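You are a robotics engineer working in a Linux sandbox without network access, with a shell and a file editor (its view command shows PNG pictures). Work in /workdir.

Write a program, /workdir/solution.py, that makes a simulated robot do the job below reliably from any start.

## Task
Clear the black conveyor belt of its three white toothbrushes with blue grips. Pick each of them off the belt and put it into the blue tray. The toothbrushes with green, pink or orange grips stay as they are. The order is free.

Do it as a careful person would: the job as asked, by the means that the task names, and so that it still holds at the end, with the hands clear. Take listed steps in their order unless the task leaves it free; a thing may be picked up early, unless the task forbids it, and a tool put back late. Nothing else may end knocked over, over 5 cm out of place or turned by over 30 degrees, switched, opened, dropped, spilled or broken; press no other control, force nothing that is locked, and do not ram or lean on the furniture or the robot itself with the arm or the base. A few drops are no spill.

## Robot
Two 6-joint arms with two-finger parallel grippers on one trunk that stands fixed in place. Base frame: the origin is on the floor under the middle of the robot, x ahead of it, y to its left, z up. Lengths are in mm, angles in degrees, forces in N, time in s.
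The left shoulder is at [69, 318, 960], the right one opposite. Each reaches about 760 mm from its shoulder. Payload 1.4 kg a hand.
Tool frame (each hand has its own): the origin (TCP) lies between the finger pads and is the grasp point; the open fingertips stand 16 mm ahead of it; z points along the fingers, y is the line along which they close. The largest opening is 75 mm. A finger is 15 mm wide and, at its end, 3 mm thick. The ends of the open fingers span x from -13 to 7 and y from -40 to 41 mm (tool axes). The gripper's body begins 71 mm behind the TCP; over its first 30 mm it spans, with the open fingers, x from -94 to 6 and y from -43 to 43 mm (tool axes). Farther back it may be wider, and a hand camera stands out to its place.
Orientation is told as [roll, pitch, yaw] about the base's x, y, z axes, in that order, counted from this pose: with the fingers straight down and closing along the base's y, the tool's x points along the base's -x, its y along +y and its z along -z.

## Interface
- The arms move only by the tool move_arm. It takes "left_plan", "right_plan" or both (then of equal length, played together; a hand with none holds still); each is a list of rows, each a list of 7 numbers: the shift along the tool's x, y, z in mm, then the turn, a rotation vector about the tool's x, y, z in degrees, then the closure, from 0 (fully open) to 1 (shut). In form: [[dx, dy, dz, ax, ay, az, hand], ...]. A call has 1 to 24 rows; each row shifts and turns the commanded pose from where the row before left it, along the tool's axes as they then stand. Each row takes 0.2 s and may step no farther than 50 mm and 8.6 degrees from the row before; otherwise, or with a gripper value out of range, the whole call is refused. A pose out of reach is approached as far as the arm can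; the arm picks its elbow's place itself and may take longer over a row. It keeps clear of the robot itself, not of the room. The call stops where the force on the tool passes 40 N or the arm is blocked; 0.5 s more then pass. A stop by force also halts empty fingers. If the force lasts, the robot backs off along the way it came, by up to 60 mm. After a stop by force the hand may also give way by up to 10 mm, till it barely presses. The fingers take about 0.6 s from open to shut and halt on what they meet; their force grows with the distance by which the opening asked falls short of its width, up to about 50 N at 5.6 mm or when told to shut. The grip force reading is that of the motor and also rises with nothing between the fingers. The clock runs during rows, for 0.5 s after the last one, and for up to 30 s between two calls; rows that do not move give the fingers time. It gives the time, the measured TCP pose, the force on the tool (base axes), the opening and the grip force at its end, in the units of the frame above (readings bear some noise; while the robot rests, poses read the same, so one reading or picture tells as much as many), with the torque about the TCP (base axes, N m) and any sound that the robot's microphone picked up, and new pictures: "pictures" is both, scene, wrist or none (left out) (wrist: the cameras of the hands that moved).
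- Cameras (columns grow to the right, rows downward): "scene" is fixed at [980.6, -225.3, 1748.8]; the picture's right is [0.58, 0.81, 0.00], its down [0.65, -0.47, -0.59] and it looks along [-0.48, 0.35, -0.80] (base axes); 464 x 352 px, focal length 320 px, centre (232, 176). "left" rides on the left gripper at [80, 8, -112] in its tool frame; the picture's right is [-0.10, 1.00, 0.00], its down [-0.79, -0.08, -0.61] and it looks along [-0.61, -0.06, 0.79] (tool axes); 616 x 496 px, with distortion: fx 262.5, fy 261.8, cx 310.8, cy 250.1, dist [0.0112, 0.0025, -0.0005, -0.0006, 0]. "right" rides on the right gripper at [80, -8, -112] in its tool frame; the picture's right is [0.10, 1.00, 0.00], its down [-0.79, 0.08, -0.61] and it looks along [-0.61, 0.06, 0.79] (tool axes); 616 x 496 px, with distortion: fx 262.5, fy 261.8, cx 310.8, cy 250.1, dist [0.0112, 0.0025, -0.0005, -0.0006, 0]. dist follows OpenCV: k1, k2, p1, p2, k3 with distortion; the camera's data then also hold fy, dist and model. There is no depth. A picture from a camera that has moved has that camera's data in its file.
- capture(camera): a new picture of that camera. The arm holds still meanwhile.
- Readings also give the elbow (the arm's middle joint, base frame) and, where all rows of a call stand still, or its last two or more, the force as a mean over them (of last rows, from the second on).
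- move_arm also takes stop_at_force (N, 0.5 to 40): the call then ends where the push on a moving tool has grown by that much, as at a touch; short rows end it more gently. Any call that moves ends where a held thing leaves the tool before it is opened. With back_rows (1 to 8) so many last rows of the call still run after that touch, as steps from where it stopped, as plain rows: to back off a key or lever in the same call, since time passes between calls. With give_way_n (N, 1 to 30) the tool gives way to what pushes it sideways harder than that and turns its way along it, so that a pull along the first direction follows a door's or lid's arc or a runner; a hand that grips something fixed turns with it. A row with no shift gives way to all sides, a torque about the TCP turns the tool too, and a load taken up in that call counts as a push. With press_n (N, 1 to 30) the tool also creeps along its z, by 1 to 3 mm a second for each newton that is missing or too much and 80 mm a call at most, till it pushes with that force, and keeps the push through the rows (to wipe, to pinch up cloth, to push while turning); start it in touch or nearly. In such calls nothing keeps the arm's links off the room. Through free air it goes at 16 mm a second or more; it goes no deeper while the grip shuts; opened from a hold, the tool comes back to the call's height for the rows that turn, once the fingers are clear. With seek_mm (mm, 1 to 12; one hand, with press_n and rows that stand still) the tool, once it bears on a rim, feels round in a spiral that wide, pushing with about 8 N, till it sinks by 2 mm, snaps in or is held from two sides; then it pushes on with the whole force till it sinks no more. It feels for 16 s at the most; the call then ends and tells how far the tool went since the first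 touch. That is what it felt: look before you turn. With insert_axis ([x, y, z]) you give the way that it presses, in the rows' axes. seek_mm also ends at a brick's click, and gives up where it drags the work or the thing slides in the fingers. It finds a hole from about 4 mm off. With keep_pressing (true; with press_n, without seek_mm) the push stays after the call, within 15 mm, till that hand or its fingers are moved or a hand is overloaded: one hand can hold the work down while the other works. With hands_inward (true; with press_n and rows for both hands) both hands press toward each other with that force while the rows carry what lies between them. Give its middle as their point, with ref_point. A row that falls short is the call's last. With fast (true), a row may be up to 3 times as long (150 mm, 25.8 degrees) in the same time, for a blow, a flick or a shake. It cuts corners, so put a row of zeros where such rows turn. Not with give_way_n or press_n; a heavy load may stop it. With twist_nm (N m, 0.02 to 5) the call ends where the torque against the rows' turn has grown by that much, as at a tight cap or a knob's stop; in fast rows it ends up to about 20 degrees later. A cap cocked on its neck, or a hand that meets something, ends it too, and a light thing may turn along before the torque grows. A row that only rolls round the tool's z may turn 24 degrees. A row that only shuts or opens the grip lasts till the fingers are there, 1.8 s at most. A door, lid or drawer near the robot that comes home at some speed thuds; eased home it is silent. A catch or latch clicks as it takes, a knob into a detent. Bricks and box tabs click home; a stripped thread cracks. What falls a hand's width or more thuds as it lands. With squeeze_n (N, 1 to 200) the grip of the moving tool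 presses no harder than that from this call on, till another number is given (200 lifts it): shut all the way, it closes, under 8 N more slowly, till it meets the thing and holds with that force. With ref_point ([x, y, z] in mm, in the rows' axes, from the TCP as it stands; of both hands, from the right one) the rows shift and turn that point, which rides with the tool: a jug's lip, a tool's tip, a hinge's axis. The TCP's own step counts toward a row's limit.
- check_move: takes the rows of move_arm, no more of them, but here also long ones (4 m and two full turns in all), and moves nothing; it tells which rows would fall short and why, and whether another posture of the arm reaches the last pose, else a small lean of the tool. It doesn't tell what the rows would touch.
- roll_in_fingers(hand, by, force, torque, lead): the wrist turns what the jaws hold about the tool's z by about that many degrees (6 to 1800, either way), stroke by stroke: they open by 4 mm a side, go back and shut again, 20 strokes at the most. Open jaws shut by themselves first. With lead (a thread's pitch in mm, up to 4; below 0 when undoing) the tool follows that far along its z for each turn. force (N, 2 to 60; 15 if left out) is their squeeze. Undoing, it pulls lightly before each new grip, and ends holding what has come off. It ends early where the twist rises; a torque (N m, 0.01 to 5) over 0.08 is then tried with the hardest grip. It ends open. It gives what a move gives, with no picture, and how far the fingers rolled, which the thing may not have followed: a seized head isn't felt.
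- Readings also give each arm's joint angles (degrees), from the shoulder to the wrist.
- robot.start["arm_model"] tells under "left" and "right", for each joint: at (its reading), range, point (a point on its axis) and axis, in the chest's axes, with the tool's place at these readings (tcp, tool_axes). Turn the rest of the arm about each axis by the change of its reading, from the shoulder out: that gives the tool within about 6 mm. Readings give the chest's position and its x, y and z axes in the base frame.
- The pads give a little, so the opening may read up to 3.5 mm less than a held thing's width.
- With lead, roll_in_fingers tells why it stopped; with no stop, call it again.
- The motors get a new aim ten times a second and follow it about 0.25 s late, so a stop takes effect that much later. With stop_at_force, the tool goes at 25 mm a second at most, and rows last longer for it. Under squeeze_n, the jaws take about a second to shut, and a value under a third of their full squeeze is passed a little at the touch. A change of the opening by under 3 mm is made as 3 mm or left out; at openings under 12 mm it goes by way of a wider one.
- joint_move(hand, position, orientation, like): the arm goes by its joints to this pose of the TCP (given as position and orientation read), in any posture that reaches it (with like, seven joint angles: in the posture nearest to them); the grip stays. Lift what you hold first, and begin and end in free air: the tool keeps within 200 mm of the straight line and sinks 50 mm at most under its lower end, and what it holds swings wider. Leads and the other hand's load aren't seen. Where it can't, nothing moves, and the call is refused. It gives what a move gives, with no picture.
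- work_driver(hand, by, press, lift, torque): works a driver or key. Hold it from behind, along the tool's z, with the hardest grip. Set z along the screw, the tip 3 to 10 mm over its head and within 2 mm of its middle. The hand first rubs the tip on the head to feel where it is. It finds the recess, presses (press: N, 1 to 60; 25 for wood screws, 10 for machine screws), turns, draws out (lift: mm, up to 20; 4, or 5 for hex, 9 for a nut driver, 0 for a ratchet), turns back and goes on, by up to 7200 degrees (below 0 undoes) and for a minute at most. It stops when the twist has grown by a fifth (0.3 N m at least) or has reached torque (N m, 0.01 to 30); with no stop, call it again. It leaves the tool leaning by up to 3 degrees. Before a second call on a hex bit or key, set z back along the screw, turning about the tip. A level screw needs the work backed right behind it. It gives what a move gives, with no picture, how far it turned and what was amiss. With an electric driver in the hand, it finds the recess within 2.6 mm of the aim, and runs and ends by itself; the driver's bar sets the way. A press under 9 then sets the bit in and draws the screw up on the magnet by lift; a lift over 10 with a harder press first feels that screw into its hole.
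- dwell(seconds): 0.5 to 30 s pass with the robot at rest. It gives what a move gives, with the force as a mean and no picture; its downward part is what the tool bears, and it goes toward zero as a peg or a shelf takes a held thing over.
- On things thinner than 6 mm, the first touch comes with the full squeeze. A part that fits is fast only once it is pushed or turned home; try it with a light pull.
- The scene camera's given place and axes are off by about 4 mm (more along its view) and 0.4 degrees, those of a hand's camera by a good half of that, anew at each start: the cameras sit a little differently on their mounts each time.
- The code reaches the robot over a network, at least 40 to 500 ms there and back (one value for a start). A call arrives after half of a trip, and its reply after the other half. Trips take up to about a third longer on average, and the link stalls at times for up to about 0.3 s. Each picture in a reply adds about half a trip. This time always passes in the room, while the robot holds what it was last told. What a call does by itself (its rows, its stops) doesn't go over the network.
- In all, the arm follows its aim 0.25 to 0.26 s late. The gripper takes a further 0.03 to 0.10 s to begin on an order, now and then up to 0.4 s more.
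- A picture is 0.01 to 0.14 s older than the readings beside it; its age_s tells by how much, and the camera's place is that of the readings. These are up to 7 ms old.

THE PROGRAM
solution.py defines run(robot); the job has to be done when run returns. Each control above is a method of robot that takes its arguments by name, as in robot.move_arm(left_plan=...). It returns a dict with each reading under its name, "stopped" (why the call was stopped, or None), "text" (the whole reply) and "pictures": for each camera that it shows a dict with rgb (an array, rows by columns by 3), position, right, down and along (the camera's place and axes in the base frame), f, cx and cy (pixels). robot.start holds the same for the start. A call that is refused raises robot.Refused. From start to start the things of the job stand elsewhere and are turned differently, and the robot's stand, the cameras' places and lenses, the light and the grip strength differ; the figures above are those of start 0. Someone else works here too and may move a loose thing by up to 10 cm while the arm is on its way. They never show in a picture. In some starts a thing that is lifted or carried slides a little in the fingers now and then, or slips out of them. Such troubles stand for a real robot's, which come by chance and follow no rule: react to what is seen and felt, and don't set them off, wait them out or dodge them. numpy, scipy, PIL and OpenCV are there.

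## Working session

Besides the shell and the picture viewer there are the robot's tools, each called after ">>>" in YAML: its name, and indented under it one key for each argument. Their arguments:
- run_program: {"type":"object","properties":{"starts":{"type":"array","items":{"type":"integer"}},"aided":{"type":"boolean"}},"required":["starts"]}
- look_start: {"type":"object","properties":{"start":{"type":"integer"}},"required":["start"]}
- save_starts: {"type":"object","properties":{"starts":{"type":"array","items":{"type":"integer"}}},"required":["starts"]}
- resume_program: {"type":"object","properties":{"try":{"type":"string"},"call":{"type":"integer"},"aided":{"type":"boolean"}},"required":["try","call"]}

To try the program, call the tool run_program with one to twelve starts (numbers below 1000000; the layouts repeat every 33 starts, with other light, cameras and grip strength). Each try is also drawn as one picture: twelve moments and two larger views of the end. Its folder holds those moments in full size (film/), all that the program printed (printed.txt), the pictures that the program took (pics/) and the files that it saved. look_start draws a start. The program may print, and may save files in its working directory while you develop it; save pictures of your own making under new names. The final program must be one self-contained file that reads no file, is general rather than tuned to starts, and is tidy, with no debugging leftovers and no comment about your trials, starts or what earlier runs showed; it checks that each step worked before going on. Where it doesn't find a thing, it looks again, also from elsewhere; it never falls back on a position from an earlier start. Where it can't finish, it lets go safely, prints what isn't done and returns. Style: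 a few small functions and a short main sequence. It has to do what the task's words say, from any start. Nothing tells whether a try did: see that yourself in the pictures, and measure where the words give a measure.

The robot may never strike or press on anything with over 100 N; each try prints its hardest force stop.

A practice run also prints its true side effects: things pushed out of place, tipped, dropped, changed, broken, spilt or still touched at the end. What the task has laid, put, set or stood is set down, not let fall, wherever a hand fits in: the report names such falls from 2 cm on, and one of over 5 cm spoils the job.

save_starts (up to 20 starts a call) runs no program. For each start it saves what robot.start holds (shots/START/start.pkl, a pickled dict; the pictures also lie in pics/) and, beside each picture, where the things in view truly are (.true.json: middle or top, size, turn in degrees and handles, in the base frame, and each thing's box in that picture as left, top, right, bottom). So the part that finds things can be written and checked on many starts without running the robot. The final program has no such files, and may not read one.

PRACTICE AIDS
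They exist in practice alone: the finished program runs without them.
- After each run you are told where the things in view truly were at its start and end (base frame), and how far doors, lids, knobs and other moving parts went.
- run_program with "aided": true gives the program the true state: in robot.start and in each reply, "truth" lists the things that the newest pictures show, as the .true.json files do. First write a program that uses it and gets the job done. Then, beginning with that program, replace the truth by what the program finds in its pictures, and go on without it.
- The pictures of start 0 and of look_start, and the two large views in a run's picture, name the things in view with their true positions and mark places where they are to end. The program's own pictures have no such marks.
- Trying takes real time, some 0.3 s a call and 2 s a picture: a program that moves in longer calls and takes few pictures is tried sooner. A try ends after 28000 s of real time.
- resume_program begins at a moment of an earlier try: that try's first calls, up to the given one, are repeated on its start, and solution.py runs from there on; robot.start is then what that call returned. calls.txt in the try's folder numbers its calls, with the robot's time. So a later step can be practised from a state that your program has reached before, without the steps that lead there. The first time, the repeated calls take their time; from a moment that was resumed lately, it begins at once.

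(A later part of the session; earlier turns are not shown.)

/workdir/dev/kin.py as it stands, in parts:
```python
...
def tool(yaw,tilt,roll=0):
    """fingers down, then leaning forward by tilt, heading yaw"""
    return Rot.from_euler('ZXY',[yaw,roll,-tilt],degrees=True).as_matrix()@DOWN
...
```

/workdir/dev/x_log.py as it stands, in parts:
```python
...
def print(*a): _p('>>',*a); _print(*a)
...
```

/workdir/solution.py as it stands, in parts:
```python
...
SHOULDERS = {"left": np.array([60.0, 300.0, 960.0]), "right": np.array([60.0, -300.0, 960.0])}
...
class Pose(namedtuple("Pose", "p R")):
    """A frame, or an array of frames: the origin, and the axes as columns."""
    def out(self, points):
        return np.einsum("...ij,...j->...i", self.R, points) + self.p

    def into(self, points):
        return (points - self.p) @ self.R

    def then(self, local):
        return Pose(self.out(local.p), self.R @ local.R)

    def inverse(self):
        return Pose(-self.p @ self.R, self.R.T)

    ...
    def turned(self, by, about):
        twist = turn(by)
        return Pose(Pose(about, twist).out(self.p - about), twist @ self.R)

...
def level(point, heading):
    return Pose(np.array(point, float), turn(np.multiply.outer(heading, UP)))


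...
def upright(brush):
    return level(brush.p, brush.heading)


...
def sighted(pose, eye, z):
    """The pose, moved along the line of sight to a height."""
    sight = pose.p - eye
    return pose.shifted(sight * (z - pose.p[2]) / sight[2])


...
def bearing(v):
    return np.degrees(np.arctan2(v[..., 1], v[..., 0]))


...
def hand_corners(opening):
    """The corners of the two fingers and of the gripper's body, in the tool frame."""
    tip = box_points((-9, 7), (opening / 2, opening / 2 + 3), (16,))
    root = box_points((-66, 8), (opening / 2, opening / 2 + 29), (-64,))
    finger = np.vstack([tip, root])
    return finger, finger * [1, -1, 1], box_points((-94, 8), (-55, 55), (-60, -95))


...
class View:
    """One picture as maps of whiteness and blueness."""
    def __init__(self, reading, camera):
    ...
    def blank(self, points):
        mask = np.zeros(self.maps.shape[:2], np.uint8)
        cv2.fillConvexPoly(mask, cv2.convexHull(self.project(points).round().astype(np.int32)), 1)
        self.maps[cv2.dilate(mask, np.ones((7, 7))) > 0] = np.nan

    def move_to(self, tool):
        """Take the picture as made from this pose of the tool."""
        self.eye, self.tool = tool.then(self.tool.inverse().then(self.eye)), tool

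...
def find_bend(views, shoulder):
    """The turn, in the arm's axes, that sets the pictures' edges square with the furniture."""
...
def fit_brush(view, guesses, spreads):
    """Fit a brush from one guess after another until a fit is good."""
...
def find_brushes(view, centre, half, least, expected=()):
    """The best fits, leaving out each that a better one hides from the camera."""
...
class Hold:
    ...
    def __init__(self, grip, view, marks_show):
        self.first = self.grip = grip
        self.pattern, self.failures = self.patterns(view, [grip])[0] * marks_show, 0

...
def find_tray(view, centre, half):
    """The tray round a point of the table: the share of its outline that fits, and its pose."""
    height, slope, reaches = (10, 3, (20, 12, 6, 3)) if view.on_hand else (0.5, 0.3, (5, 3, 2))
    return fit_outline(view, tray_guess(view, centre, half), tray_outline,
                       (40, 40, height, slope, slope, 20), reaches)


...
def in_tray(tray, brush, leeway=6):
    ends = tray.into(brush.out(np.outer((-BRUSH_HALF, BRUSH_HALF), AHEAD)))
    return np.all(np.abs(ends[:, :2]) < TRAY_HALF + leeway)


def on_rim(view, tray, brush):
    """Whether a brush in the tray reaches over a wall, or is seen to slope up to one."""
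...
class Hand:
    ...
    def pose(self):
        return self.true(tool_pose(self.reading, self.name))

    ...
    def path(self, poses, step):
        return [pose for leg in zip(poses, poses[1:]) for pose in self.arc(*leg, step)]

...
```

```bash
cd /workdir; cat src/b_*.py
```

```text
# ---------------------------------------------------------------- seeing

class View:
    """One picture as maps of whiteness and blueness."""

    def __init__(self, reading, camera):
        self.data = data = reading["pictures"][camera]
        self.on_hand = camera != "scene"
        self.eye = Pose(np.array(data["position"], float),
                        np.array([data["right"], data["down"], data["along"]], float).T)
        rgb = cv2.GaussianBlur(data["rgb"].astype(np.float32), (0, 0), 0.9 if self.on_hand else 0.5)
        red, green, blue = np.log(rgb + 15).transpose(2, 0, 1)
        self.maps = np.dstack([red, blue - np.maximum(red, green)])
        self.tool = tool_pose(reading, camera) if self.on_hand else None

    def blank(self, points):
        mask = np.zeros(self.maps.shape[:2], np.uint8)
        cv2.fillConvexPoly(mask, cv2.convexHull(self.project(points).round().astype(np.int32)), 1)
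        self.maps[cv2.dilate(mask, np.ones((7, 7))) > 0] = np.nan

    def move_to(self, tool):
        """Take the picture as made from this pose of the tool."""
        self.eye, self.tool = tool.then(self.tool.inverse().then(self.eye)), tool

    def project(self, points):
        """The pixels at which points of the base frame show."""
        d, q = self.data, self.eye.into(points)
        depth = np.maximum(q[..., 2], 1.0)
        x, y = np.clip(q[..., 0] / depth, -3, 3), np.clip(q[..., 1] / depth, -3, 3)
        k1, k2, p1, p2, k3 = d.get("dist", (0, 0, 0, 0, 0))
        r2 = x * x + y * y
        gain = 1 + r2 * (k1 + r2 * (k2 + r2 * k3))
        u = x * gain + 2 * p1 * x * y + p2 * (r2 + 2 * x * x)
        v = y * gain + 2 * p2 * x * y + p1 * (r2 + 2 * y * y)
        return np.stack([d["cx"] + d["f"] * u, d["cy"] + d.get("fy", d["f"]) * v], -1)

    def read(self, pixels):
        """Whiteness and blueness at a 2-D array of pixels; NaN where nothing is seen."""
        values = cv2.remap(self.maps, pixels.astype(np.float32), None, cv2.INTER_LINEAR,
                           borderValue=(np.nan, np.nan))
        return values[..., 0], values[..., 1]

    def at(self, points):
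        return self.read(self.project(points))

    def plan(self, frame, half, step):
        """The view from above on the plane of a frame: its points, whiteness and blueness."""
        ticks = np.arange(-half, half + step / 2, step)
        points = frame.out(np.dstack([*np.meshgrid(ticks, ticks), np.zeros((ticks.size,) * 2)]))
        return (points, *self.at(points))


def straight_lines(view):
    """A hand picture's straight edges: normals of their planes of sight, middle rays, weights."""
    d = view.data
    grey = cv2.GaussianBlur(cv2.cvtColor(d["rgb"], cv2.COLOR_RGB2GRAY), (0, 0), 0.8)
    ends = cv2.createLineSegmentDetector().detect((255 * (grey / 255) ** 0.6).astype(np.uint8))[0]
    ends = ends.reshape(-1, 2, 2)
    size = length(ends[:, 0] - ends[:, 1])
    keep = (size > 22) & np.isfinite(view.read(ends.mean(1)[None])[0][0])
    lens = np.array([[d["f"], 0, d["cx"]], [0, d["fy"], d["cy"]], [0, 0, 1]])
    ends = cv2.undistortPoints(ends[keep].reshape(-1, 1, 2), lens, np.array(d["dist"]))
    rays = unit(np.insert(ends.reshape(-1, 2, 2), 2, 1, axis=-1)) @ view.eye.R.T
    return unit(np.cross(rays[:, 0], rays[:, 1])), unit(rays.sum(1)), np.minimum(size[keep], 150)


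def find_bend(views, shoulder):
    """The turn, in the arm's axes, that sets the pictures' edges square with the furniture."""
    seen = [(level(shoulder, bearing(v.tool.out(WRIST) - shoulder)).R, *straight_lines(v))
            for v in views]
    weights = np.concatenate([s[3] for s in seen]) / 50

    def misfit(bend, tolerance):
        misses = []
        for arm, normals, rays, _ in seen:
            axes = (np.vstack([BENCH_AXES, UP]) @ turn(arm @ bend)).T
            spread = np.sqrt(np.maximum(1 - (rays @ axes) ** 2, 0.1))
            misses.append((np.degrees(np.abs(normals @ axes)) / spread).min(1) / tolerance)
        m = np.concatenate(misses)
        return np.r_[m * np.sqrt(weights / (1 + m * m)), bend / 8]

    bend = min(box_points(*[np.arange(-9, 10, 1.5)] * 3), key=lambda b: length(misfit(b, 1.5)))
    for tolerance in (1.2, 0.6):
        bend = least_squares(misfit, bend, args=(tolerance,)).x
    return bend


def patch_mean(values, along, across, step, least=0.4):
    """For each cell of a plan, the mean over a box placed from it; NaN if too little is seen."""
    size = [max(1, int(round((b - a) / step))) | 1 for a, b in (along, across)]
    seen = np.isfinite(values)
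    total, share = (cv2.blur(m.astype(np.float32), size, borderType=cv2.BORDER_CONSTANT)
                    for m in (np.where(seen, values, 0), seen))
    mean = np.where(share > least, total / np.maximum(share, 1e-6), np.nan).astype(np.float32)
    shift = np.c_[np.eye(2), -np.round(np.mean([along, across], 1) / step)]
    return cv2.warpAffine(mean, shift, mean.shape[::-1], flags=cv2.INTER_NEAREST,
                          borderValue=np.nan)


def find_bench(views):
    """The table's near corner, from the edges of table and belt in several pictures."""
    edges = [((0, 0), (240, 0), (0, 1), TABLE_Z), ((0, 0), (0, TABLE_WIDTH), (1, 0), TABLE_Z),
             ((0, TABLE_WIDTH), (400, TABLE_WIDTH), (0, -1), TABLE_Z),
             ((420, BELT_SIDES[0]), (750, BELT_SIDES[0]), (0, -1), BELT_Z),
             ((420, BELT_SIDES[1]), (750, BELT_SIDES[1]), (0, 1), BELT_Z)]
    corners = box_points(np.arange(100, 420, 3), np.arange(20, 440, 3))
    score = 0
    for view, (start, end, brighter, z) in itertools.product(views, edges):
        line = corners[:, None] + np.linspace(start, end, 24)
        light, dark = (view.at((line + side * np.array(brighter)) @ BENCH_AXES + z * UP)[0]
                       for side in (9, -9))
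        score = score + np.nan_to_num(np.clip(light - dark, -0.2, 0.7)).mean(1)
    best = score > 0.97 * score.max()
    return np.median(corners[best], axis=0) @ BENCH_AXES


def brush_scores(white, blue, step):
    """How much each cell of a plan looks like a brush's middle, head to the right or the left."""
    white = white - blue
    sides = [patch_mean(white, (0, 0), (b, b), step) for b in (-14, -10, 10, 14)]
    ground = np.fmax(np.fmin(*sides[:2]), np.fmin(*sides[2:]))
    ridge = np.clip(patch_mean(white, (0, 0), (-2, 2), step) - ground, -0.2, 0.45)
    for sense in (1, -1):
        def mean(values, start, end, aside=0):
            along = sorted((sense * start, sense * end))
            return patch_mean(values, along, (aside - 2, aside + 2), step)
        handle, neck = mean(ridge, -80, -22), mean(ridge, 32, 60)
        body = np.fmin(mean(blue, -80, -22), mean(blue, 32, 60))
        head = np.fmax.reduce([mean(blue, 68, 90, aside) for aside in (-6, 0, 6)])
        ovals, bristles, cap = (np.clip(part - body, 0, 0.3)
                                for part in (mean(blue, -15, 25), head, mean(blue, -94, -86)))
        stem = np.clip(np.fmax(handle, neck) + 4 * np.fmin(handle, neck), 0, None) / 2.25
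        marks = (2 * ovals + np.nan_to_num(bristles, nan=0.1) + np.nan_to_num(cap, nan=0.1)) / 1.2
        plain = np.clip(1 - 4 * np.nan_to_num(mean(blue, -80, -22) - body - 0.04).clip(0), 0, 1)
        yield sense, np.nan_to_num(stem * marks * plain)


def same_brush(one, other, along=130):
    return np.all(np.abs(upright(one).into(other.p))[:2] < (along, 11))


def brush_guesses(view, centre, half):
    """Places round a point of a surface that look like a blue-grip brush, best first."""
    step, found = 2.0, []
    for heading in range(0, 180, 3):
        frame = level(centre + BRUSH_RADIUS * UP, heading)
        points, white, blue = view.plan(frame, half + BRUSH_HALF, step)
        near = length(points - frame.p) < half
        for sense, score in brush_scores(white, blue, step):
            score = cv2.GaussianBlur(score.astype(np.float32), (3, 3), 0)
            peaks = near & (score > 0.1) & (score == cv2.dilate(score, np.ones((9, 21))))
            found += [(s, level(p, heading + 90 * (1 - sense)))
                      for s, p in zip(score[peaks], points[peaks])]
    guesses = []
    for _, pose in sorted(found, key=lambda f: -f[0])[:400]:
        if not any(same_brush(g, pose, 45) and g.R[:, 0] @ pose.R[:, 0] > 0 for g in guesses):
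            guesses.append(pose)
    return guesses[:16]


def tray_guess(view, centre, half):
    """Where a blue patch round a point of the table is most like the tray's silhouette."""
    step, best = 4.0, (-1.0, None)
    for heading in range(0, 180, 4):
        frame, score = level(centre, heading), 0
        points, _, foot = view.plan(frame, half + 140, step)
        rim = view.plan(frame.shifted(TRAY_RIM * UP), half + 140, step)[2]
        for axis, sign in itertools.product((0, 1), (1, -1)):
            def band(blue, start, end):
                box = [(-h, h) for h in TRAY_HALF]
                box[axis] = sorted(sign * (TRAY_HALF[axis] + np.array([start, end])))
                return patch_mean(blue.clip(0, 0.25), *box, step, 0.2)
            faces_eye = sign * (view.eye.p - points) @ frame.R[:, axis] > TRAY_HALF[axis]
            steps = [band(blue, -24, -2) - band(blue, 2, 24) for blue in (foot, rim)]
            score = score + np.nan_to_num(np.where(faces_eye, *steps), nan=0.08)
        score = score * (length(points - centre) < half)
        if score.max() > best[0]:
            best = score.max(), level(points.reshape(-1, 3)[score.argmax()], heading)
    return best[1]


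def from_above(eye):
    return eye[2] > 0.6 * abs(eye[1])


def brush_outline(eye):
    """A brush's edges as seen from eye: (points, map), the inside to the left of each line."""
    def profile(s):
        return (np.interp(s, PROFILE[:, 0], PROFILE[:, k]) for k in (1, 2))
    s = np.arange(-82.0, 60, 4)
    radius, height = profile(s)
    axis, left = np.c_[s, 0 * s, height], unit(np.cross(eye, AHEAD))
    lines = [(axis - np.outer(radius, left), 0), ((axis + np.outer(radius, left))[::-1], 0)]
    arc = np.radians(np.arange(-75, 76, 15))[:, None]
    back = unit(np.cross(eye + 88 * AHEAD, left))
    lines.append((5 * (back * np.cos(arc) - left * np.sin(arc)) - 88 * AHEAD, 1))
    seam = 0.8 * arc - np.arctan2(-eye[1], eye[2])
    lines.append((np.c_[0 * arc - 85.8, 5.1 * np.sin(seam), 5.1 * np.cos(seam)], 1))
    if not from_above(eye):
        head = np.c_[np.linspace(64, 88, 7), np.zeros(7), np.full(7, -6.3)]
        tufts = np.c_[78 + 13.5 * np.sin(1.2 * arc), 0 * arc, 2 + 7.5 * np.cos(1.2 * arc) ** 0.4]
        order = -1 if left[2] > 0 else 1
        return lines + [(head[::-order], 0), (tufts[::order], 1)]
    if eye[0] > 60:
        lines.append((np.c_[77 + 16 * np.cos(arc), 6.6 * np.sin(arc), 0 * arc - 4.5], 0))
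    ring = np.radians(np.arange(0, 360, 20))
    for middle, long, wide in ((-7.2, 9.3, 3.6), (16.3, 10.3, 4.8)):
        x, y = middle + long * np.cos(ring), wide * np.sin(ring)
        radius, height = profile(x)
        lines.append((np.c_[x, y, height + np.sqrt(radius ** 2 - y ** 2)], 1))
    return lines


def tray_outline(eye):
    """The tray's silhouette: the foot of the walls that face the eye, the rim of the others."""
    lines = []
    for k in range(4):
        out, along = way(90 * k), way(90 * k + 90)
        depth, half = TRAY_HALF[k % 2], TRAY_HALF[1 - k % 2] - 16
        middle = (depth - 1.5) * out + UP if eye @ out > depth else depth * out + TRAY_RIM * UP
        lines.append((middle + np.linspace(-half, half, 24)[:, None] * along, 1))
    return lines


def edge_points(view, pose, outline, reach):
    """Model points with the edges found within reach pixels: points, pixels, normals."""
    offsets = np.arange(-reach - 1.5, reach + 1.6, 0.5)
    found = []
    for points, is_blue in outline(pose.into(view.eye.p)):
        pixels = view.project(pose.out(points))
        tangent = np.gradient(pixels, axis=0)
        normal = unit(np.c_[-tangent[:, 1], tangent[:, 0]] + 1e-9)
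        white, blue = view.read(pixels[:, None] + offsets[:, None] * normal[:, None])
        values = blue if is_blue else np.exp(white) / 200 - blue
        fall = np.nan_to_num(values[:, :-6] - values[:, 6:])
        best = (fall * (1 - 0.3 * np.abs(offsets[3:-3]) / reach)).argmax(1)
        rows = np.arange(len(points))
        close = np.abs(np.arange(fall.shape[1]) - best[:, None]) <= 4
        weight = np.clip(fall - 0.5 * fall[rows, best, None], 0, None) * close + 1e-9
        shift = weight @ offsets[3:-3] / weight.sum(1)
        whole = np.isfinite(values[rows, best] + values[rows, best + 6])
        good = whole & (fall[rows, best] > 0.06)
        found.append((points[good], (pixels + shift[:, None] * normal)[good], normal[good]))
    return [np.vstack(column) for column in zip(*found)]


def fit_outline(view, guess, outline, spreads, reaches):
    """Refine a pose on a picture's edges, trusting it to the spreads of its shifts and turns.

    Gives the share of the outline that agrees with the picture, and the pose.
    """
    pose, axes = guess, upright(guess).R
    for reach in reaches:
        points, pixels, normals = edge_points(view, pose, outline, reach)
        if len(points) < 12:
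            return 0.0, pose
        tolerance = max(0.8, reach / 5)

        def moved(d, pose=pose):
            return Pose(pose.p + d[:3], turn(d[3:]) @ pose.R)

        def misses(d):
            return np.sum((view.project(moved(d).out(points)) - pixels) * normals, 1)

        def residuals(d):
            m, new = misses(d) / tolerance, moved(d)
            change = np.array([new.p - guess.p, rotvec(new.R @ guess.R.T)]) @ axes
            return np.r_[np.sign(m) * np.sqrt(np.log1p(m * m)), change.ravel() / spreads]

        d = least_squares(residuals, np.zeros(6), x_scale=[3, 3, 3, 1, 1, 1], max_nfev=20).x
        pose = moved(d)
    whole = np.vstack([line for line, _ in outline(pose.into(view.eye.p))])
    in_view = np.isfinite(view.at(pose.out(whole)[None])[0]).sum()
    return np.sum(np.abs(misses(d)) < 1.5) / max(in_view, 0.55 * len(whole)), pose


def fit_brush(view, guesses, spreads):
    """Fit a brush from one guess after another until a fit is good."""
    best = (0.0, guesses[0])
    for guess in guesses:
        fit = fit_outline(view, guess, brush_outline, spreads, (8, 5, 3, 3))
        best = max(best, fit, key=lambda f: f[0])
        if best[0] > 0.85:
            break
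    return best


def nudged(pose, along, across):
    shifts = sorted(box_points(along, across, [0]), key=length)
    return [pose.shifted(s * pose.R[:, 0] + t * upright(pose).R[:, 1]) for s, t, _ in shifts]


def colour_doubt(view, brush):
    """How far a fitted brush fails to be white with blue cap, bristles and ovals."""
    along = view.at(brush.out(np.outer(np.arange(-84, 60, 2), AHEAD))[None])[1]
    along = along[np.isfinite(along)]
    if along.size < 25:
        return 1.0
    white = np.percentile(along, 35)
    parts = np.array([(-89, 0, 1), (79, 0, 4), (16, 0, 5)])
    blue = view.at(brush.out(parts[:, None] + box_points((-3, 0, 3), [0], [0])))[1]
    marks = np.fmax.reduce(blue, 1) - white
    if not from_above(brush.into(view.eye.p)):
        marks[2] = np.nan
    if white > 0.16 or np.sum(along < white - 0.15) > 3 or not np.any(marks > 0.12):
        return 1.0
    return 0.15 * np.sum(marks < 0.07) + np.isnan(marks) @ (0.05, 0.05, 0.1)


def neck_doubt(view, brush):
    """How far a fitted brush's neck fails to stand out pale against the ground on both sides."""
    neck = brush.out(box_points(range(32, 59, 2), [0], [-2]))
    white, blue = view.at(neck + np.outer((0, -12, 12), upright(brush).R[:, 1])[:, None])
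    pale = white - blue
    return 0.25 * (1 - np.mean(pale[0] > np.fmax(pale[1], pale[2]) + 0.03))


def brush_fits(view, centre, half, expected):
    """Brushes fitted on their backs and sides round a point of a surface: merit and pose."""
    guesses = brush_guesses(view, centre, half) + [upright(brush) for brush in expected]
    for guess, roll in itertools.product(guesses, (0, 95, -95)):
        share, pose = fit_brush(view, [guess.then(rolled(roll))], (30, 30, 3, 10, 0.7, 15))
        strayed = abs(pose.p[2] - guess.p[2]) / 200 + abs(pose.R[2, 0]) + abs(roll) / 1000
        known = any(same_brush(brush, pose, 15) and brush.R[:, 0] @ pose.R[:, 0] > 0.95
                    for brush in expected)
        doubt = colour_doubt(view, pose) + neck_doubt(view, pose) + strayed
        yield share - doubt + 0.2 * known, lying(pose)


def find_brushes(view, centre, half, least, expected=()):
    """The best fits, leaving out each that a better one hides from the camera."""
    brushes = []
    for merit, pose in sorted(brush_fits(view, centre, half, expected), key=lambda fit: -fit[0]):
        hidden = any(same_brush(other, sighted(pose, view.eye.p, other.p[2])) for other in brushes)
        if merit > least and not hidden:
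            brushes.append(pose)
    return brushes


def track_brush(view, brush):
    """A known brush's pose in a new picture."""
    guesses = nudged(brush, (0, -10, 10), (0, -6, 6, -12, 12))
    share, pose = fit_brush(view, guesses, (12, 12, 4, 10, 0.7, 8))
    if share < 0.65:
        raise Trouble("the brush is no longer where it lay")
    return lying(pose)


class Hold:
    """The tool's pose on the brush that it holds, kept up to date from the brush's blue marks."""

    PLACES = np.arange(-92.0, 93, 2)
    BACK = np.c_[PLACES, 0 * PLACES, np.interp(PLACES, PROFILE[:, 0], PROFILE[:, 1:].sum(1))]
    SLIDES = box_points(np.arange(-16, 17, 2), np.arange(-18, 19, 3))

    def __init__(self, grip, view, marks_show):
        self.first = self.grip = grip
        self.pattern, self.failures = self.patterns(view, [grip])[0] * marks_show, 0

    def patterns(self, view, grips):
        """For each grip the run of blueness where the brush's back would then be."""
        brushes = stack([view.tool.then(grip.inverse()) for grip in grips]).take(slice(None), None)
        blue = np.fmax.reduce([view.at(brushes.out(self.BACK + y * LEFT))[1] for y in (-2, 0, 2)])
        blue = np.nan_to_num(blue).clip(0, 0.45)
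        return unit(gaussian_filter1d(blue, 1) - gaussian_filter1d(blue, 6) + 1e-9)

    def slid(self, shift, pitch):
        pinch = self.first.out(9 * UP) * AHEAD
        return self.first.turned(pitch * LEFT, pinch).shifted(shift * AHEAD)

    def check(self, view):
        """Follow a slide in the fingers, but never so far that the hand would lie flat."""
        match = self.patterns(view, [self.slid(*slide) for slide in self.SLIDES]) @ self.pattern
        size = length(self.SLIDES)
        best = np.argmax(match - 0.01 * size.clip(0, 10) - 0.005 * size)
        if match[best] > 0.8:
            shift, pitch = self.SLIDES[best]
            tilt = np.degrees(np.arcsin(self.first.R[0, 2]))
            self.grip = self.slid(shift, tilt - np.clip(tilt - pitch, -43, 43))


def find_tray(view, centre, half):
    """The tray round a point of the table: the share of its outline that fits, and its pose."""
    height, slope, reaches = (10, 3, (20, 12, 6, 3)) if view.on_hand else (0.5, 0.3, (5, 3, 2))
    return fit_outline(view, tray_guess(view, centre, half), tray_outline,
                       (40, 40, height, slope, slope, 20), reaches)


def track_tray(view, tray):
    """The known tray's pose in a new picture."""
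    share, pose = fit_outline(view, tray, tray_outline, (6, 6, 4, 1, 1, 2), (22, 12, 6, 3))
    if share < 0.45 or (share < 0.9 and find_tray(view, tray.p, 130)[0] > share + 0.1):
        raise Trouble("the tray is no longer where it stood")
    return pose


def in_tray(tray, brush, leeway=6):
    ends = tray.into(brush.out(np.outer((-BRUSH_HALF, BRUSH_HALF), AHEAD)))
    return np.all(np.abs(ends[:, :2]) < TRAY_HALF + leeway)


def on_rim(view, tray, brush):
    """Whether a brush in the tray reaches over a wall, or is seen to slope up to one."""
    floor = tray.p[2] + TRAY_FLOOR + BRUSH_RADIUS
    flat = sighted(brush, view.eye.p, floor)
    if in_tray(tray, flat, -10):
        return False
    sloped = [sighted(brush.turned(slope * upright(brush).R[:, 1], brush.p), view.eye.p, floor + 9)
              for slope in (5.5, -5.5)]
    shares = [fit_brush(view, [pose], (10, 10, 1.5, 10, 0.3, 10))[0] for pose in (flat, *sloped)]
    return max(shares) > shares[0] + 0.03 or not in_tray(tray, flat, -2)
```

```bash
cd /workdir; ls src; cat src/c_*.py; cat runs/025_start134/pics/146_left.json; sed -n 1,60p src/a_*.py
```

```text
a_geometry.py
b_vision.py
c_motion.py
d_plan.py
e_job.py


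# ---------------------------------------------------------------- moving

OPENING, RELEASE = 28.0, 21.0


class Hand:
    """One arm. Its poses are the true ones: the readings, set right by what its camera saw."""

    def __init__(self, robot, name):
        self.robot, self.name, self.shoulder = robot, name, SHOULDERS[name]
        self.reading, self.aim, self.closure = robot.start, tool_pose(robot.start, name), 0.0
        self.bend, self.hold = np.zeros(3), None

    def true(self, pose, sense=1):
        wrist = pose.out(WRIST)
        bend = level(wrist, bearing(wrist - self.shoulder)).R @ self.bend
        return pose.turned(sense * bend, wrist)

    def as_read(self, pose):
        return self.true(pose, -1)

    @property
    def pose(self):
        return self.true(tool_pose(self.reading, self.name))

    @property
    def opening(self):
        return self.reading[self.name + "_grip_width"]

    @property
    def holds(self):
        return self.hold is not None and self.opening > 2

    def joints(self, poses):
        """The arm's stretch and the angles of its wrist's pitch and roll at these poses."""
        poses = self.as_read(poses)
        wrist = poses.out(WRIST) - self.shoulder
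        outward, fingers = unit(wrist * FLAT), poses.R[..., 2]
        pitch = np.arctan2(np.sum(fingers * outward, -1), -fingers[..., 2])
        out, up = length(wrist * FLAT) - 20 - 74 * np.sin(pitch), wrist[..., 2] + 74 * np.cos(pitch)
        stretch = np.hypot(out, up)
        fold = (FOREARM ** 2 + stretch ** 2 - UPPER_ARM ** 2) / (2 * FOREARM * stretch)
        slope = np.arctan2(up, out) - np.arccos(np.clip(fold, -1, 1))
        back = -np.cos(pitch)[..., None] * outward - np.sin(pitch)[..., None] * UP
        roll = np.arctan2(np.sum(back * poses.R[..., 1], -1), np.sum(back * poses.R[..., 0], -1))
        return stretch, 76.3 + np.degrees(slope - pitch), np.degrees(roll)

    def radius(self, pose):
        return length((pose.p - self.shoulder) * FLAT)

    def station(self, radius, toward, z, tilt):
        return leaning(self.shoulder * FLAT + radius * way(toward) + z * UP, toward, tilt)

    def eased(self, pose):
        """The pose, drawn toward the shoulder as far as the arm needs to reach it with ease."""
        inward = unit((self.shoulder - pose.p) * FLAT)
        poses = Pose(pose.p + np.outer(np.arange(0, 300, 5), inward), np.tile(pose.R, (60, 1, 1)))
        return poses.take(np.argmax(self.joints(poses)[0] < 495))

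    def arc(self, start, end, step):
        """Poses from start to end that swing round the shoulder."""
        swing = wrap(bearing(end.p - self.shoulder) - bearing(start.p - self.shoulder))
        flat = end.turned(-swing * UP, self.shoulder)
        shift, twist = flat.p - start.p, rotvec(flat.R @ start.R.T)
        sweep = np.radians(abs(swing)) * max(self.radius(start), self.radius(end))
        count = int(max((length(shift) + sweep) / step, (length(twist) + abs(swing)) / 7)) + 1
        return [start.turned(k * twist, start.p).shifted(k * shift)
                .turned(k * swing * UP, self.shoulder) for k in np.arange(1, count + 1) / count]

    def path(self, poses, step):
        return [pose for leg in zip(poses, poses[1:]) for pose in self.arc(*leg, step)]

    def send(self, rows, **options):
        for k in range(0, len(rows), 24):
            self.reading = self.robot.move_arm(**{self.name + "_plan": rows[k:k + 24]}, **options)
            if self.reading["stopped"]:
                self.aim = tool_pose(self.reading, self.name)
                raise Trouble(f"the {self.name} hand was stopped: {self.reading['stopped']}")

    def go(self, *targets, step=35):
        """Move through poses, and check that the hand got to the last."""
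        for target in targets:
            stretch, pitch, roll = self.joints(target)
            if stretch > 514 or abs(pitch) > 88 or abs(roll) > 117:
                raise Trouble(f"the {self.name} hand cannot reach {target.p.round()}")
        rows = []
        for pose in self.path([self.aim, *map(self.as_read, targets)], step):
            move, self.aim = self.aim.inverse().then(pose), pose
            rows.append([*move.p.tolist(), *rotvec(move.R).tolist(), self.closure])
        self.send(rows)
        miss = self.aim.inverse().then(tool_pose(self.reading, self.name))
        if length(miss.p) > 40 or length(rotvec(miss.R)) > 12:
            self.aim = self.aim.then(miss)
            raise Trouble(f"the {self.name} hand fell short of its aim")

    def lower(self, target, enough):
        """Come down on a pose till low enough, or the hand sinks no more. Gives its height."""
        trim, heights = (self.true(self.aim).p - self.pose.p) * UP, []
        for height in range(18, -43, -5):
            self.go(target.shifted(trim + height * UP))
            miss = self.pose.p - target.p
            heights.append(miss[2])
            steps = 2 if miss[2] < 6 else 3 if miss[2] < 11 else 5
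            if miss[2] < enough:
                break
            if len(heights) > steps and heights[-1 - steps] - miss[2] < 2:
                self.go(target.shifted(trim + (height + 5 * steps - 3) * UP))
                break
            if miss[2] > 9:
                trim -= 0.6 * miss * FLAT
        return heights[-1]

    def lift(self, height):
        self.go(self.eased(self.pose.shifted(height * UP)), step=20)

    def open_to(self, opening):
        self.closure = float(1 - opening / 75)
        self.send([[0.0] * 6 + [self.closure]] * 3)

    def let_go(self):
        """Open a little, back away along the fingers and rise."""
        self.open_to(RELEASE)
        self.hold = None
        self.go(Pose(self.pose.out(-18 * UP), self.pose.R))
        self.lift(50)
        self.open_to(0)

    def picture(self):
        self.send([[0.0] * 6 + [self.closure]], pictures="wrist")
        view = View(self.reading, self.name)
        view.move_to(self.pose)
        return view

    def look(self):
        """A picture with the hand and what it holds blanked out."""
        view, parts = self.picture(), hand_corners(self.opening)
        if self.holds:
            self.hold.check(view)
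            parts += (self.hold.grip.into(box_points((-95, 95), (-7.5, 7.5), (-7, 10))),)
        for corners in parts:
            view.blank(view.tool.out(corners))
        return view
{"position": [346.9, 112.0, 1052.7], "right": [0.6004, 0.7987, 0.0405], "down": [0.1581, -0.1682, 0.973], "along": [0.7839, -0.5778, -0.2273], "f": 262.5, "cx": 310.8, "cy": 250.1, "fy": 261.8, "dist": [0.0112, 0.0025, -0.0005, -0.0006, 0], "model": "radial", "age_s": 0.026}"""Clear the conveyor belt: lay its three blue-grip toothbrushes into the blue tray.

Brushes and tray are found by fitting their outlines to the hand cameras' pictures, and fitted
anew on the way down to each grip and each release. The left hand takes the brushes off the belt.
Where it cannot reach into the tray, it lays them on the table for the right hand.
"""
import itertools
from collections import namedtuple

import cv2
import numpy as np
from scipy.ndimage import gaussian_filter1d
from scipy.optimize import least_squares
from scipy.spatial.transform import Rotation

AHEAD, LEFT, UP = np.eye(3)
FLAT = AHEAD + LEFT
BELT_Z, TABLE_Z = 900.0, 830.0
TRAY_HALF, TRAY_FLOOR, TRAY_RIM = np.array([107.5, 85.0]), 4.0, 22.0
BRUSHES, BRUSH_HALF, BRUSH_RADIUS = 3, 93.0, 7.0

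# A toothbrush from its cap to its neck: place along its axis, radius, height over the axis.
PROFILE = np.array([[-87, 5.0, 0.0], [-70, 6.6, -0.1], [-50, 7.1, -0.1], [-25, 6.6, -0.3],
                    [-5, 6.2, -0.4], [12, 6.6, -0.5], [20, 6.1, -1.0], [28, 5.0, -1.7],
                    [38, 4.0, -2.2], [50, 3.3, -2.5], [60, 3.9, -3.0]])

# The fixed furniture, from the table's near corner: along the belt and across it.
BENCH_AXES = np.array([[1, 1, 0], [1, -1, 0]]) / np.sqrt(2)
TABLE_WIDTH = 400.0
BELT_START, BELT_SIDES = 335.0, (-405.0, -155.0)
POST = np.array([272.0, -22.0])

# The arms: where they swing, their links, and the wrist's place in the tool frame.
SHOULDERS = {"left": np.array([60.0, 300.0, 960.0]), "right": np.array([60.0, -300.0, 960.0])}
UPPER_ARM, FOREARM = 264.0, 252.2
WRIST = np.array([-44.1, 0.0, -166.2])
FINGERS_DOWN = np.diag([-1.0, 1.0, -1.0])


class Trouble(Exception):
    """A step did not work out."""


# ---------------------------------------------------------------- geometry

class Pose(namedtuple("Pose", "p R")):
    """A frame, or an array of frames: the origin, and the axes as columns."""

    def out(self, points):
        return np.einsum("...ij,...j->...i", self.R, points) + self.p

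    def into(self, points):
        return (points - self.p) @ self.R

    def then(self, local):
        return Pose(self.out(local.p), self.R @ local.R)

    def inverse(self):
        return Pose(-self.p @ self.R, self.R.T)
```

View /workdir/runs/025_start134/pics/146_left.png

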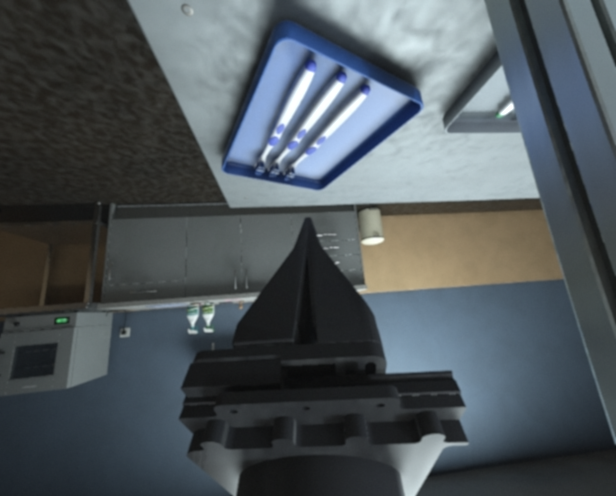

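```bash
cd /workdir; sed -n 60,200p src/a_*.py | grep -n "def " ; cat > /tmp/rim.py <<'E'
import sys, json, numpy as np
sys.path.insert(0,'/workdir')
from PIL import Image
import solution as S
def load(run,name,cam='left'):
    d=json.load(open(f'/workdir/runs/{run}/pics/{name}.json')); d['rgb']=np.array(Image.open(f'/workdir/runs/{run}/pics/{name}.png').convert('RGB'))
    v=S.View.__new__(S.View)
    tp=S.tool_pose
    S.tool_pose=lambda r,c: None
    S.View.__init__(v,{'pictures':{cam:d}},cam)
    S.tool_pose=tp
    s=1 if cam=='left' else -1
    Rc=np.array([[-0.10*s,1,0],[-0.79,-0.08*s,-0.61],[-0.61,-0.06*s,0.79]]).T
    u,_,vt=np.linalg.svd(Rc); Rc=u@vt
    v.tool=v.eye.then(S.Pose(np.array([80,8*s,-112.]),Rc).inverse())
    for c in S.hand_corners(0): v.blank(v.tool.out(c))
    return v
run='025_start134'
vs=[load(run,n) for n in ('014_left','016_left')]
bend=S.find_bend(vs,S.SHOULDERS['left']); print(bend)
def true(pose):
    w=pose.out(S.WRIST); b=S.level(w,S.bearing(w-S.SHOULDERS['left'])).R@bend
    return pose.turned(b,w)
for n in ('146_left','170_left','173_left'):
    v=load(run,n); v.move_to(true(v.tool))
    share,tray=S.find_tray(v,np.array([590,-58,830.]),200); print(n,share,tray.p.round(),tray.heading)
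    pt=tray.p*S.FLAT+(tray.p[2]+2)*S.UP
    for b in S.find_brushes(v,pt,230,0.4):
        floor=tray.p[2]+S.TRAY_FLOOR+S.BRUSH_RADIUS
        flat=S.sighted(b,v.eye.p,floor)
        ends=tray.into(flat.out(np.outer((-93,93),S.AHEAD)))
        ends0=tray.into(b.out(np.outer((-93,93),S.AHEAD)))
        sloped=[S.sighted(b.turned(s*S.upright(b).R[:,1],b.p),v.eye.p,floor+9) for s in (5.5,-5.5)]
        sh=[S.fit_brush(v,[p],(10,10,1.5,10,0.3,10))[0] for p in (flat,*sloped)]
        print('  ',b.p.round(),S.in_tray(tray,b),S.on_rim(v,tray,b),ends[:,:2].round().tolist(),ends0[:,:2].round().tolist(),np.round(sh,2))
E
python /tmp/rim.py
```

```text
2:    def shifted(self, by):
5:    def turned(self, by, about):
9:    def take(self, *index):
13:    def heading(self):
17:def stack(poses):
21:def turn(by):
26:def rotvec(matrix):
30:def level(point, heading):
34:def rolled(roll):
38:def upright(brush):
42:def lying(brush):
47:def sighted(pose, eye, z):
53:def way(heading):
57:def bearing(v):
61:def wrap(angle, period=360):
65:def length(v):
69:def unit(v):
73:def box_points(*ranges):
77:def tool_pose(reading, hand):
82:def leaning(point, heading, tilt):
87:def hand_corners(opening):
[ 1.0409975  -0.86056086 -1.98078774]
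146_left 1.0 [587. -65. 826.] 111.071447957073
   [552. -80. 839.] True True [[88.0, 43.0], [-98.0, 32.0]] [[91.0, 45.0], [-95.0, 33.0]] [0.78 0.67 0.83]
   [581. -72. 835.] True False [[90.0, 7.0], [-96.0, 14.0]] [[88.0, 6.0], [-98.0, 13.0]] [0.76 0.55 0.72]
   [606. -59. 837.] True False [[91.0, -21.0], [-95.0, -17.0]] [[91.0, -21.0], [-95.0, -18.0]] [0.72 0.67 0.63]
170_left 1.0 [594. -65. 826.] 110.87765355603244
   [588. -72. 836.] True False [[90.0, 5.0], [-96.0, 13.0]] [[88.0, 4.0], [-97.0, 12.0]] [0.76 0.51 0.75]
   [553. -78. 833.] True False [[99.0, 50.0], [-86.0, 41.0]] [[95.0, 47.0], [-91.0, 39.0]] [0.72 0.63 0.71]
   [613. -60. 837.] True False [[91.0, -22.0], [-95.0, -17.0]] [[91.0, -22.0], [-95.0, -17.0]] [0.73 0.67 0.72]
173_left 1.0 [596. -64. 825.] 110.87194223974572
   [588. -68. 837.] True False [[92.0, 9.0], [-94.0, 8.0]] [[93.0, 9.0], [-93.0, 9.0]] [0.76 0.68 0.78]
   [616. -59. 836.] True False [[91.0, -22.0], [-95.0, -18.0]] [[91.0, -23.0], [-95.0, -18.0]] [0.75 0.81 0.83]
   [549. -70. 838.] True False [[103.0, 50.0], [-83.0, 40.0]] [[104.0, 51.0], [-82.0, 41.0]] [0.68 0.63 0.62]
```

```bash
cd /workdir/runs; for n in 124 125 128 129 130 133; do echo == $n; grep -n -i "stop\|left the" 025_start$n/calls.txt | head; ls 025_start$n/film | tr '\n' ' '; echo; ls 025_start$n/pics | grep png | sed 's/.png//' | tr '\n' ' '; echo; done
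python - <<'E'
from PIL import Image, ImageDraw
import glob
for tag,ns in (('c',(124,125,129,133)),):
    m=Image.new('RGB',(6*300,8*210))
    for r,n in enumerate(ns):
        for i,f in enumerate(sorted(glob.glob(f'025_start{n}/film/*.png'))):
            im=Image.open(f).convert('RGB').crop((56,0,584,400)).resize((300,210)); ImageDraw.Draw(im).text((4,4),f'{n} '+f.split('/')[-1],fill='yellow')
            m.paste(im,((i%6)*300,(2*r+i//6)*210))
    m.save(f'/tmp/{tag}.png')
E
```

```text
== 124
00_0s.png 01_26s.png 02_52s.png 03_77s.png 04_100s.png 05_131s.png 06_170s.png 07_224s.png 08_290s.png 09_342s.png 10_423s.png 11_496s.png 
000_left 000_right 000_scene 005_right 007_right 014_left 016_left 021_left 025_left 027_left 039_left 044_left 048_left 050_left 062_left 068_left 071_left 073_left 090_left 094_right 098_right 100_right 111_right 116_right 118_right 135_right 139_left 143_left 145_left 156_left 160_left 163_left 165_left 180_left 184_right 188_right 190_right 201_right 205_right 207_right 222_right 226_left 229_left 231_left 244_left 248_left 251_left 253_left 268_left 271_right 275_right 277_right 288_right 292_right 294_right 309_right 312_left 
== 125
00_0s.png 01_17s.png 02_28s.png 03_50s.png 04_70s.png 05_85s.png 06_101s.png 07_124s.png 08_146s.png 09_184s.png 10_208s.png 11_243s.png 
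000_left 000_right 000_scene 005_right 007_right 014_left 016_left 020_left 025_left 027_left 038_left 042_left 047_left 049_left 061_left 066_left 068_left 071_left 085_left 088_left 092_left 094_left 104_left 109_left 112_left 124_left 127_left 131_left 133_left 143_left 148_left 150_left 161_left 164_left 
== 128
00_0s.png 01_28s.png 02_51s.png 03_77s.png 04_104s.png 05_149s.png 06_177s.png 07_237s.png 08_296s.png 09_371s.png 10_443s.png 11_518s.png 
000_left 000_right 000_scene 005_right 007_right 014_left 016_left 020_left 025_left 028_left 032_left 035_left 046_left 051_left 054_left 056_left 071_left 075_right 079_right 081_right 093_right 098_right 100_right 111_right 115_left 119_left 121_left 131_left 136_left 138_left 140_left 155_left 159_right 162_right 165_right 175_right 180_right 182_right 195_right 199_left 202_left 204_left 215_left 219_left 222_left 224_left 238_left 241_right 245_right 247_right 258_right 264_right 266_right 279_right 282_left 
== 129
00_0s.png 01_17s.png 02_28s.png 03_50s.png 04_68s.png 05_92s.png 06_108s.png 07_131s.png 08_160s.png 09_194s.png 10_218s.png 11_253s.png 
000_left 000_right 000_scene 005_right 007_right 014_left 016_left 020_left 025_left 027_left 037_left 042_left 045_left 047_left 063_left 066_left 070_left 072_left 084_left 089_left 093_left 095_left 104_left 110_left 112_left 125_left 128_left 132_left 134_left 143_left 149_left 151_left 162_left 165_left 
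== 130
00_0s.png 01_18s.png 02_30s.png 03_59s.png 04_71s.png 05_89s.png 06_100s.png 07_133s.png 08_151s.png 09_192s.png 10_216s.png 11_257s.png 
000_left 000_right 000_scene 005_right 007_right 014_left 016_left 021_left 025_left 027_left 031_left 035_left 037_left 050_left 056_left 058_left 061_left 073_left 076_left 080_left 082_left 095_left 101_left 103_left 114_left 117_left 121_left 123_left 134_left 140_left 142_left 154_left 157_left 
== 133
00_0s.png 01_18s.png 02_30s.png 03_51s.png 04_73s.png 05_96s.png 06_107s.png 07_127s.png 08_165s.png 09_209s.png 10_232s.png 11_277s.png 
000_left 000_right 000_scene 005_right 007_right 014_left 016_left 020_left 025_left 027_left 039_left 045_left 050_left 052_left 056_left 060_left 062_left 075_left 081_left 083_left 086_left 098_left 101_left 105_left 107_left 118_left 123_left 125_left 138_left 141_left 145_left 147_left 157_left 161_left 164_left 174_left 177_left 
```

View /tmp/c.png

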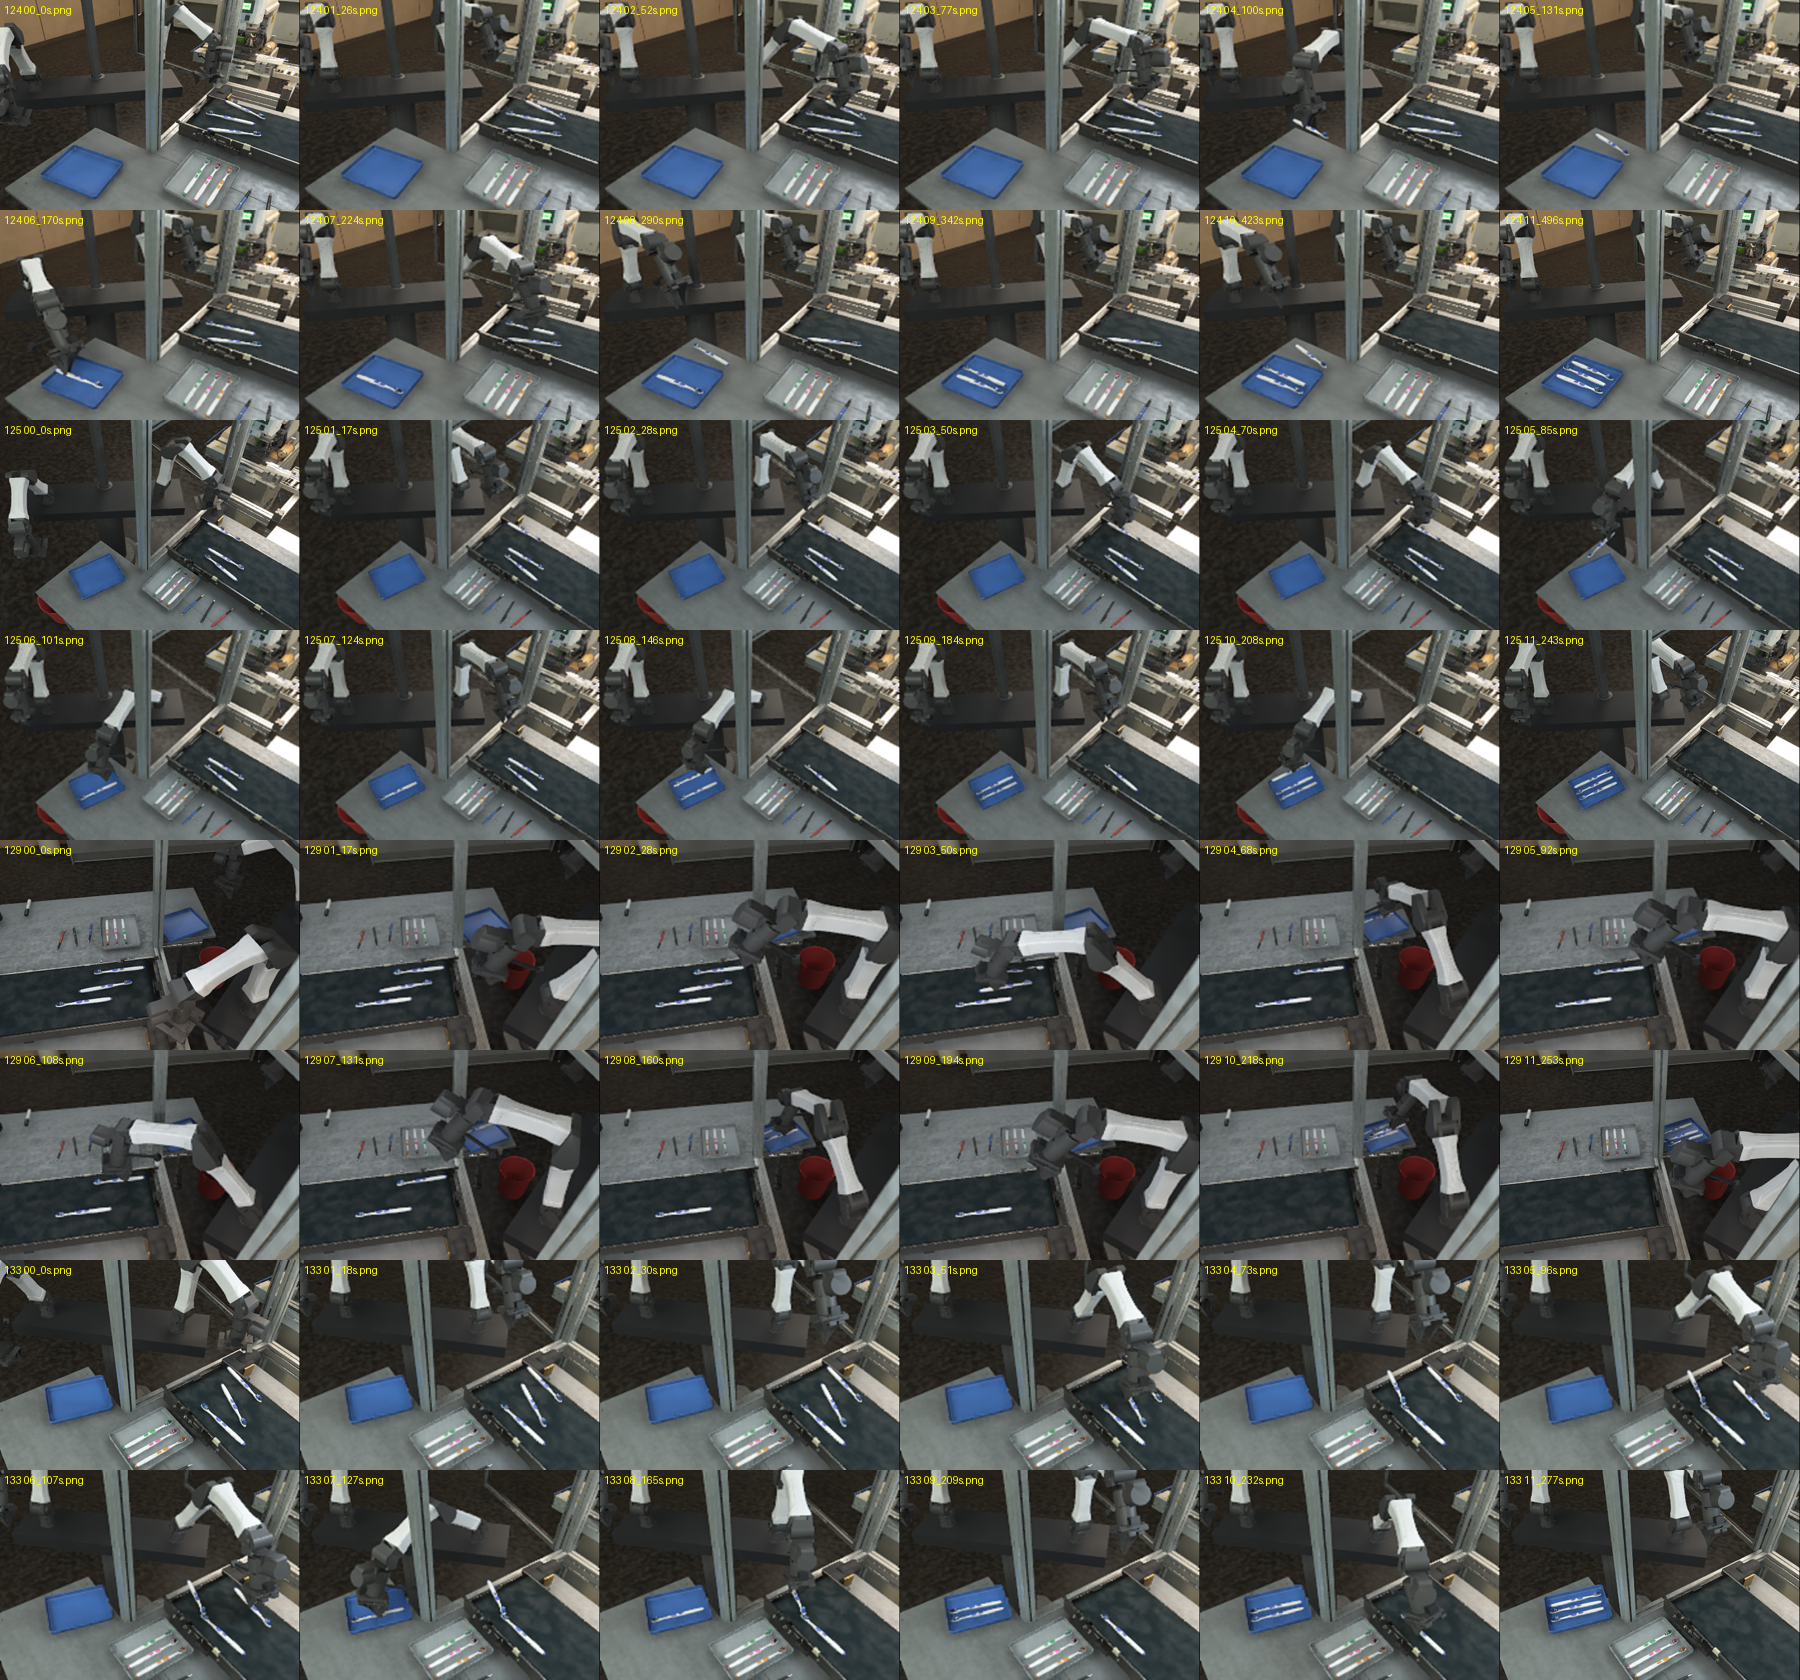

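```bash
cd /workdir; cmp solution.py runs/025_start134/solution.py && cmp solution.py runs/025_start124/solution.py && echo identical
```

```text
identical
```

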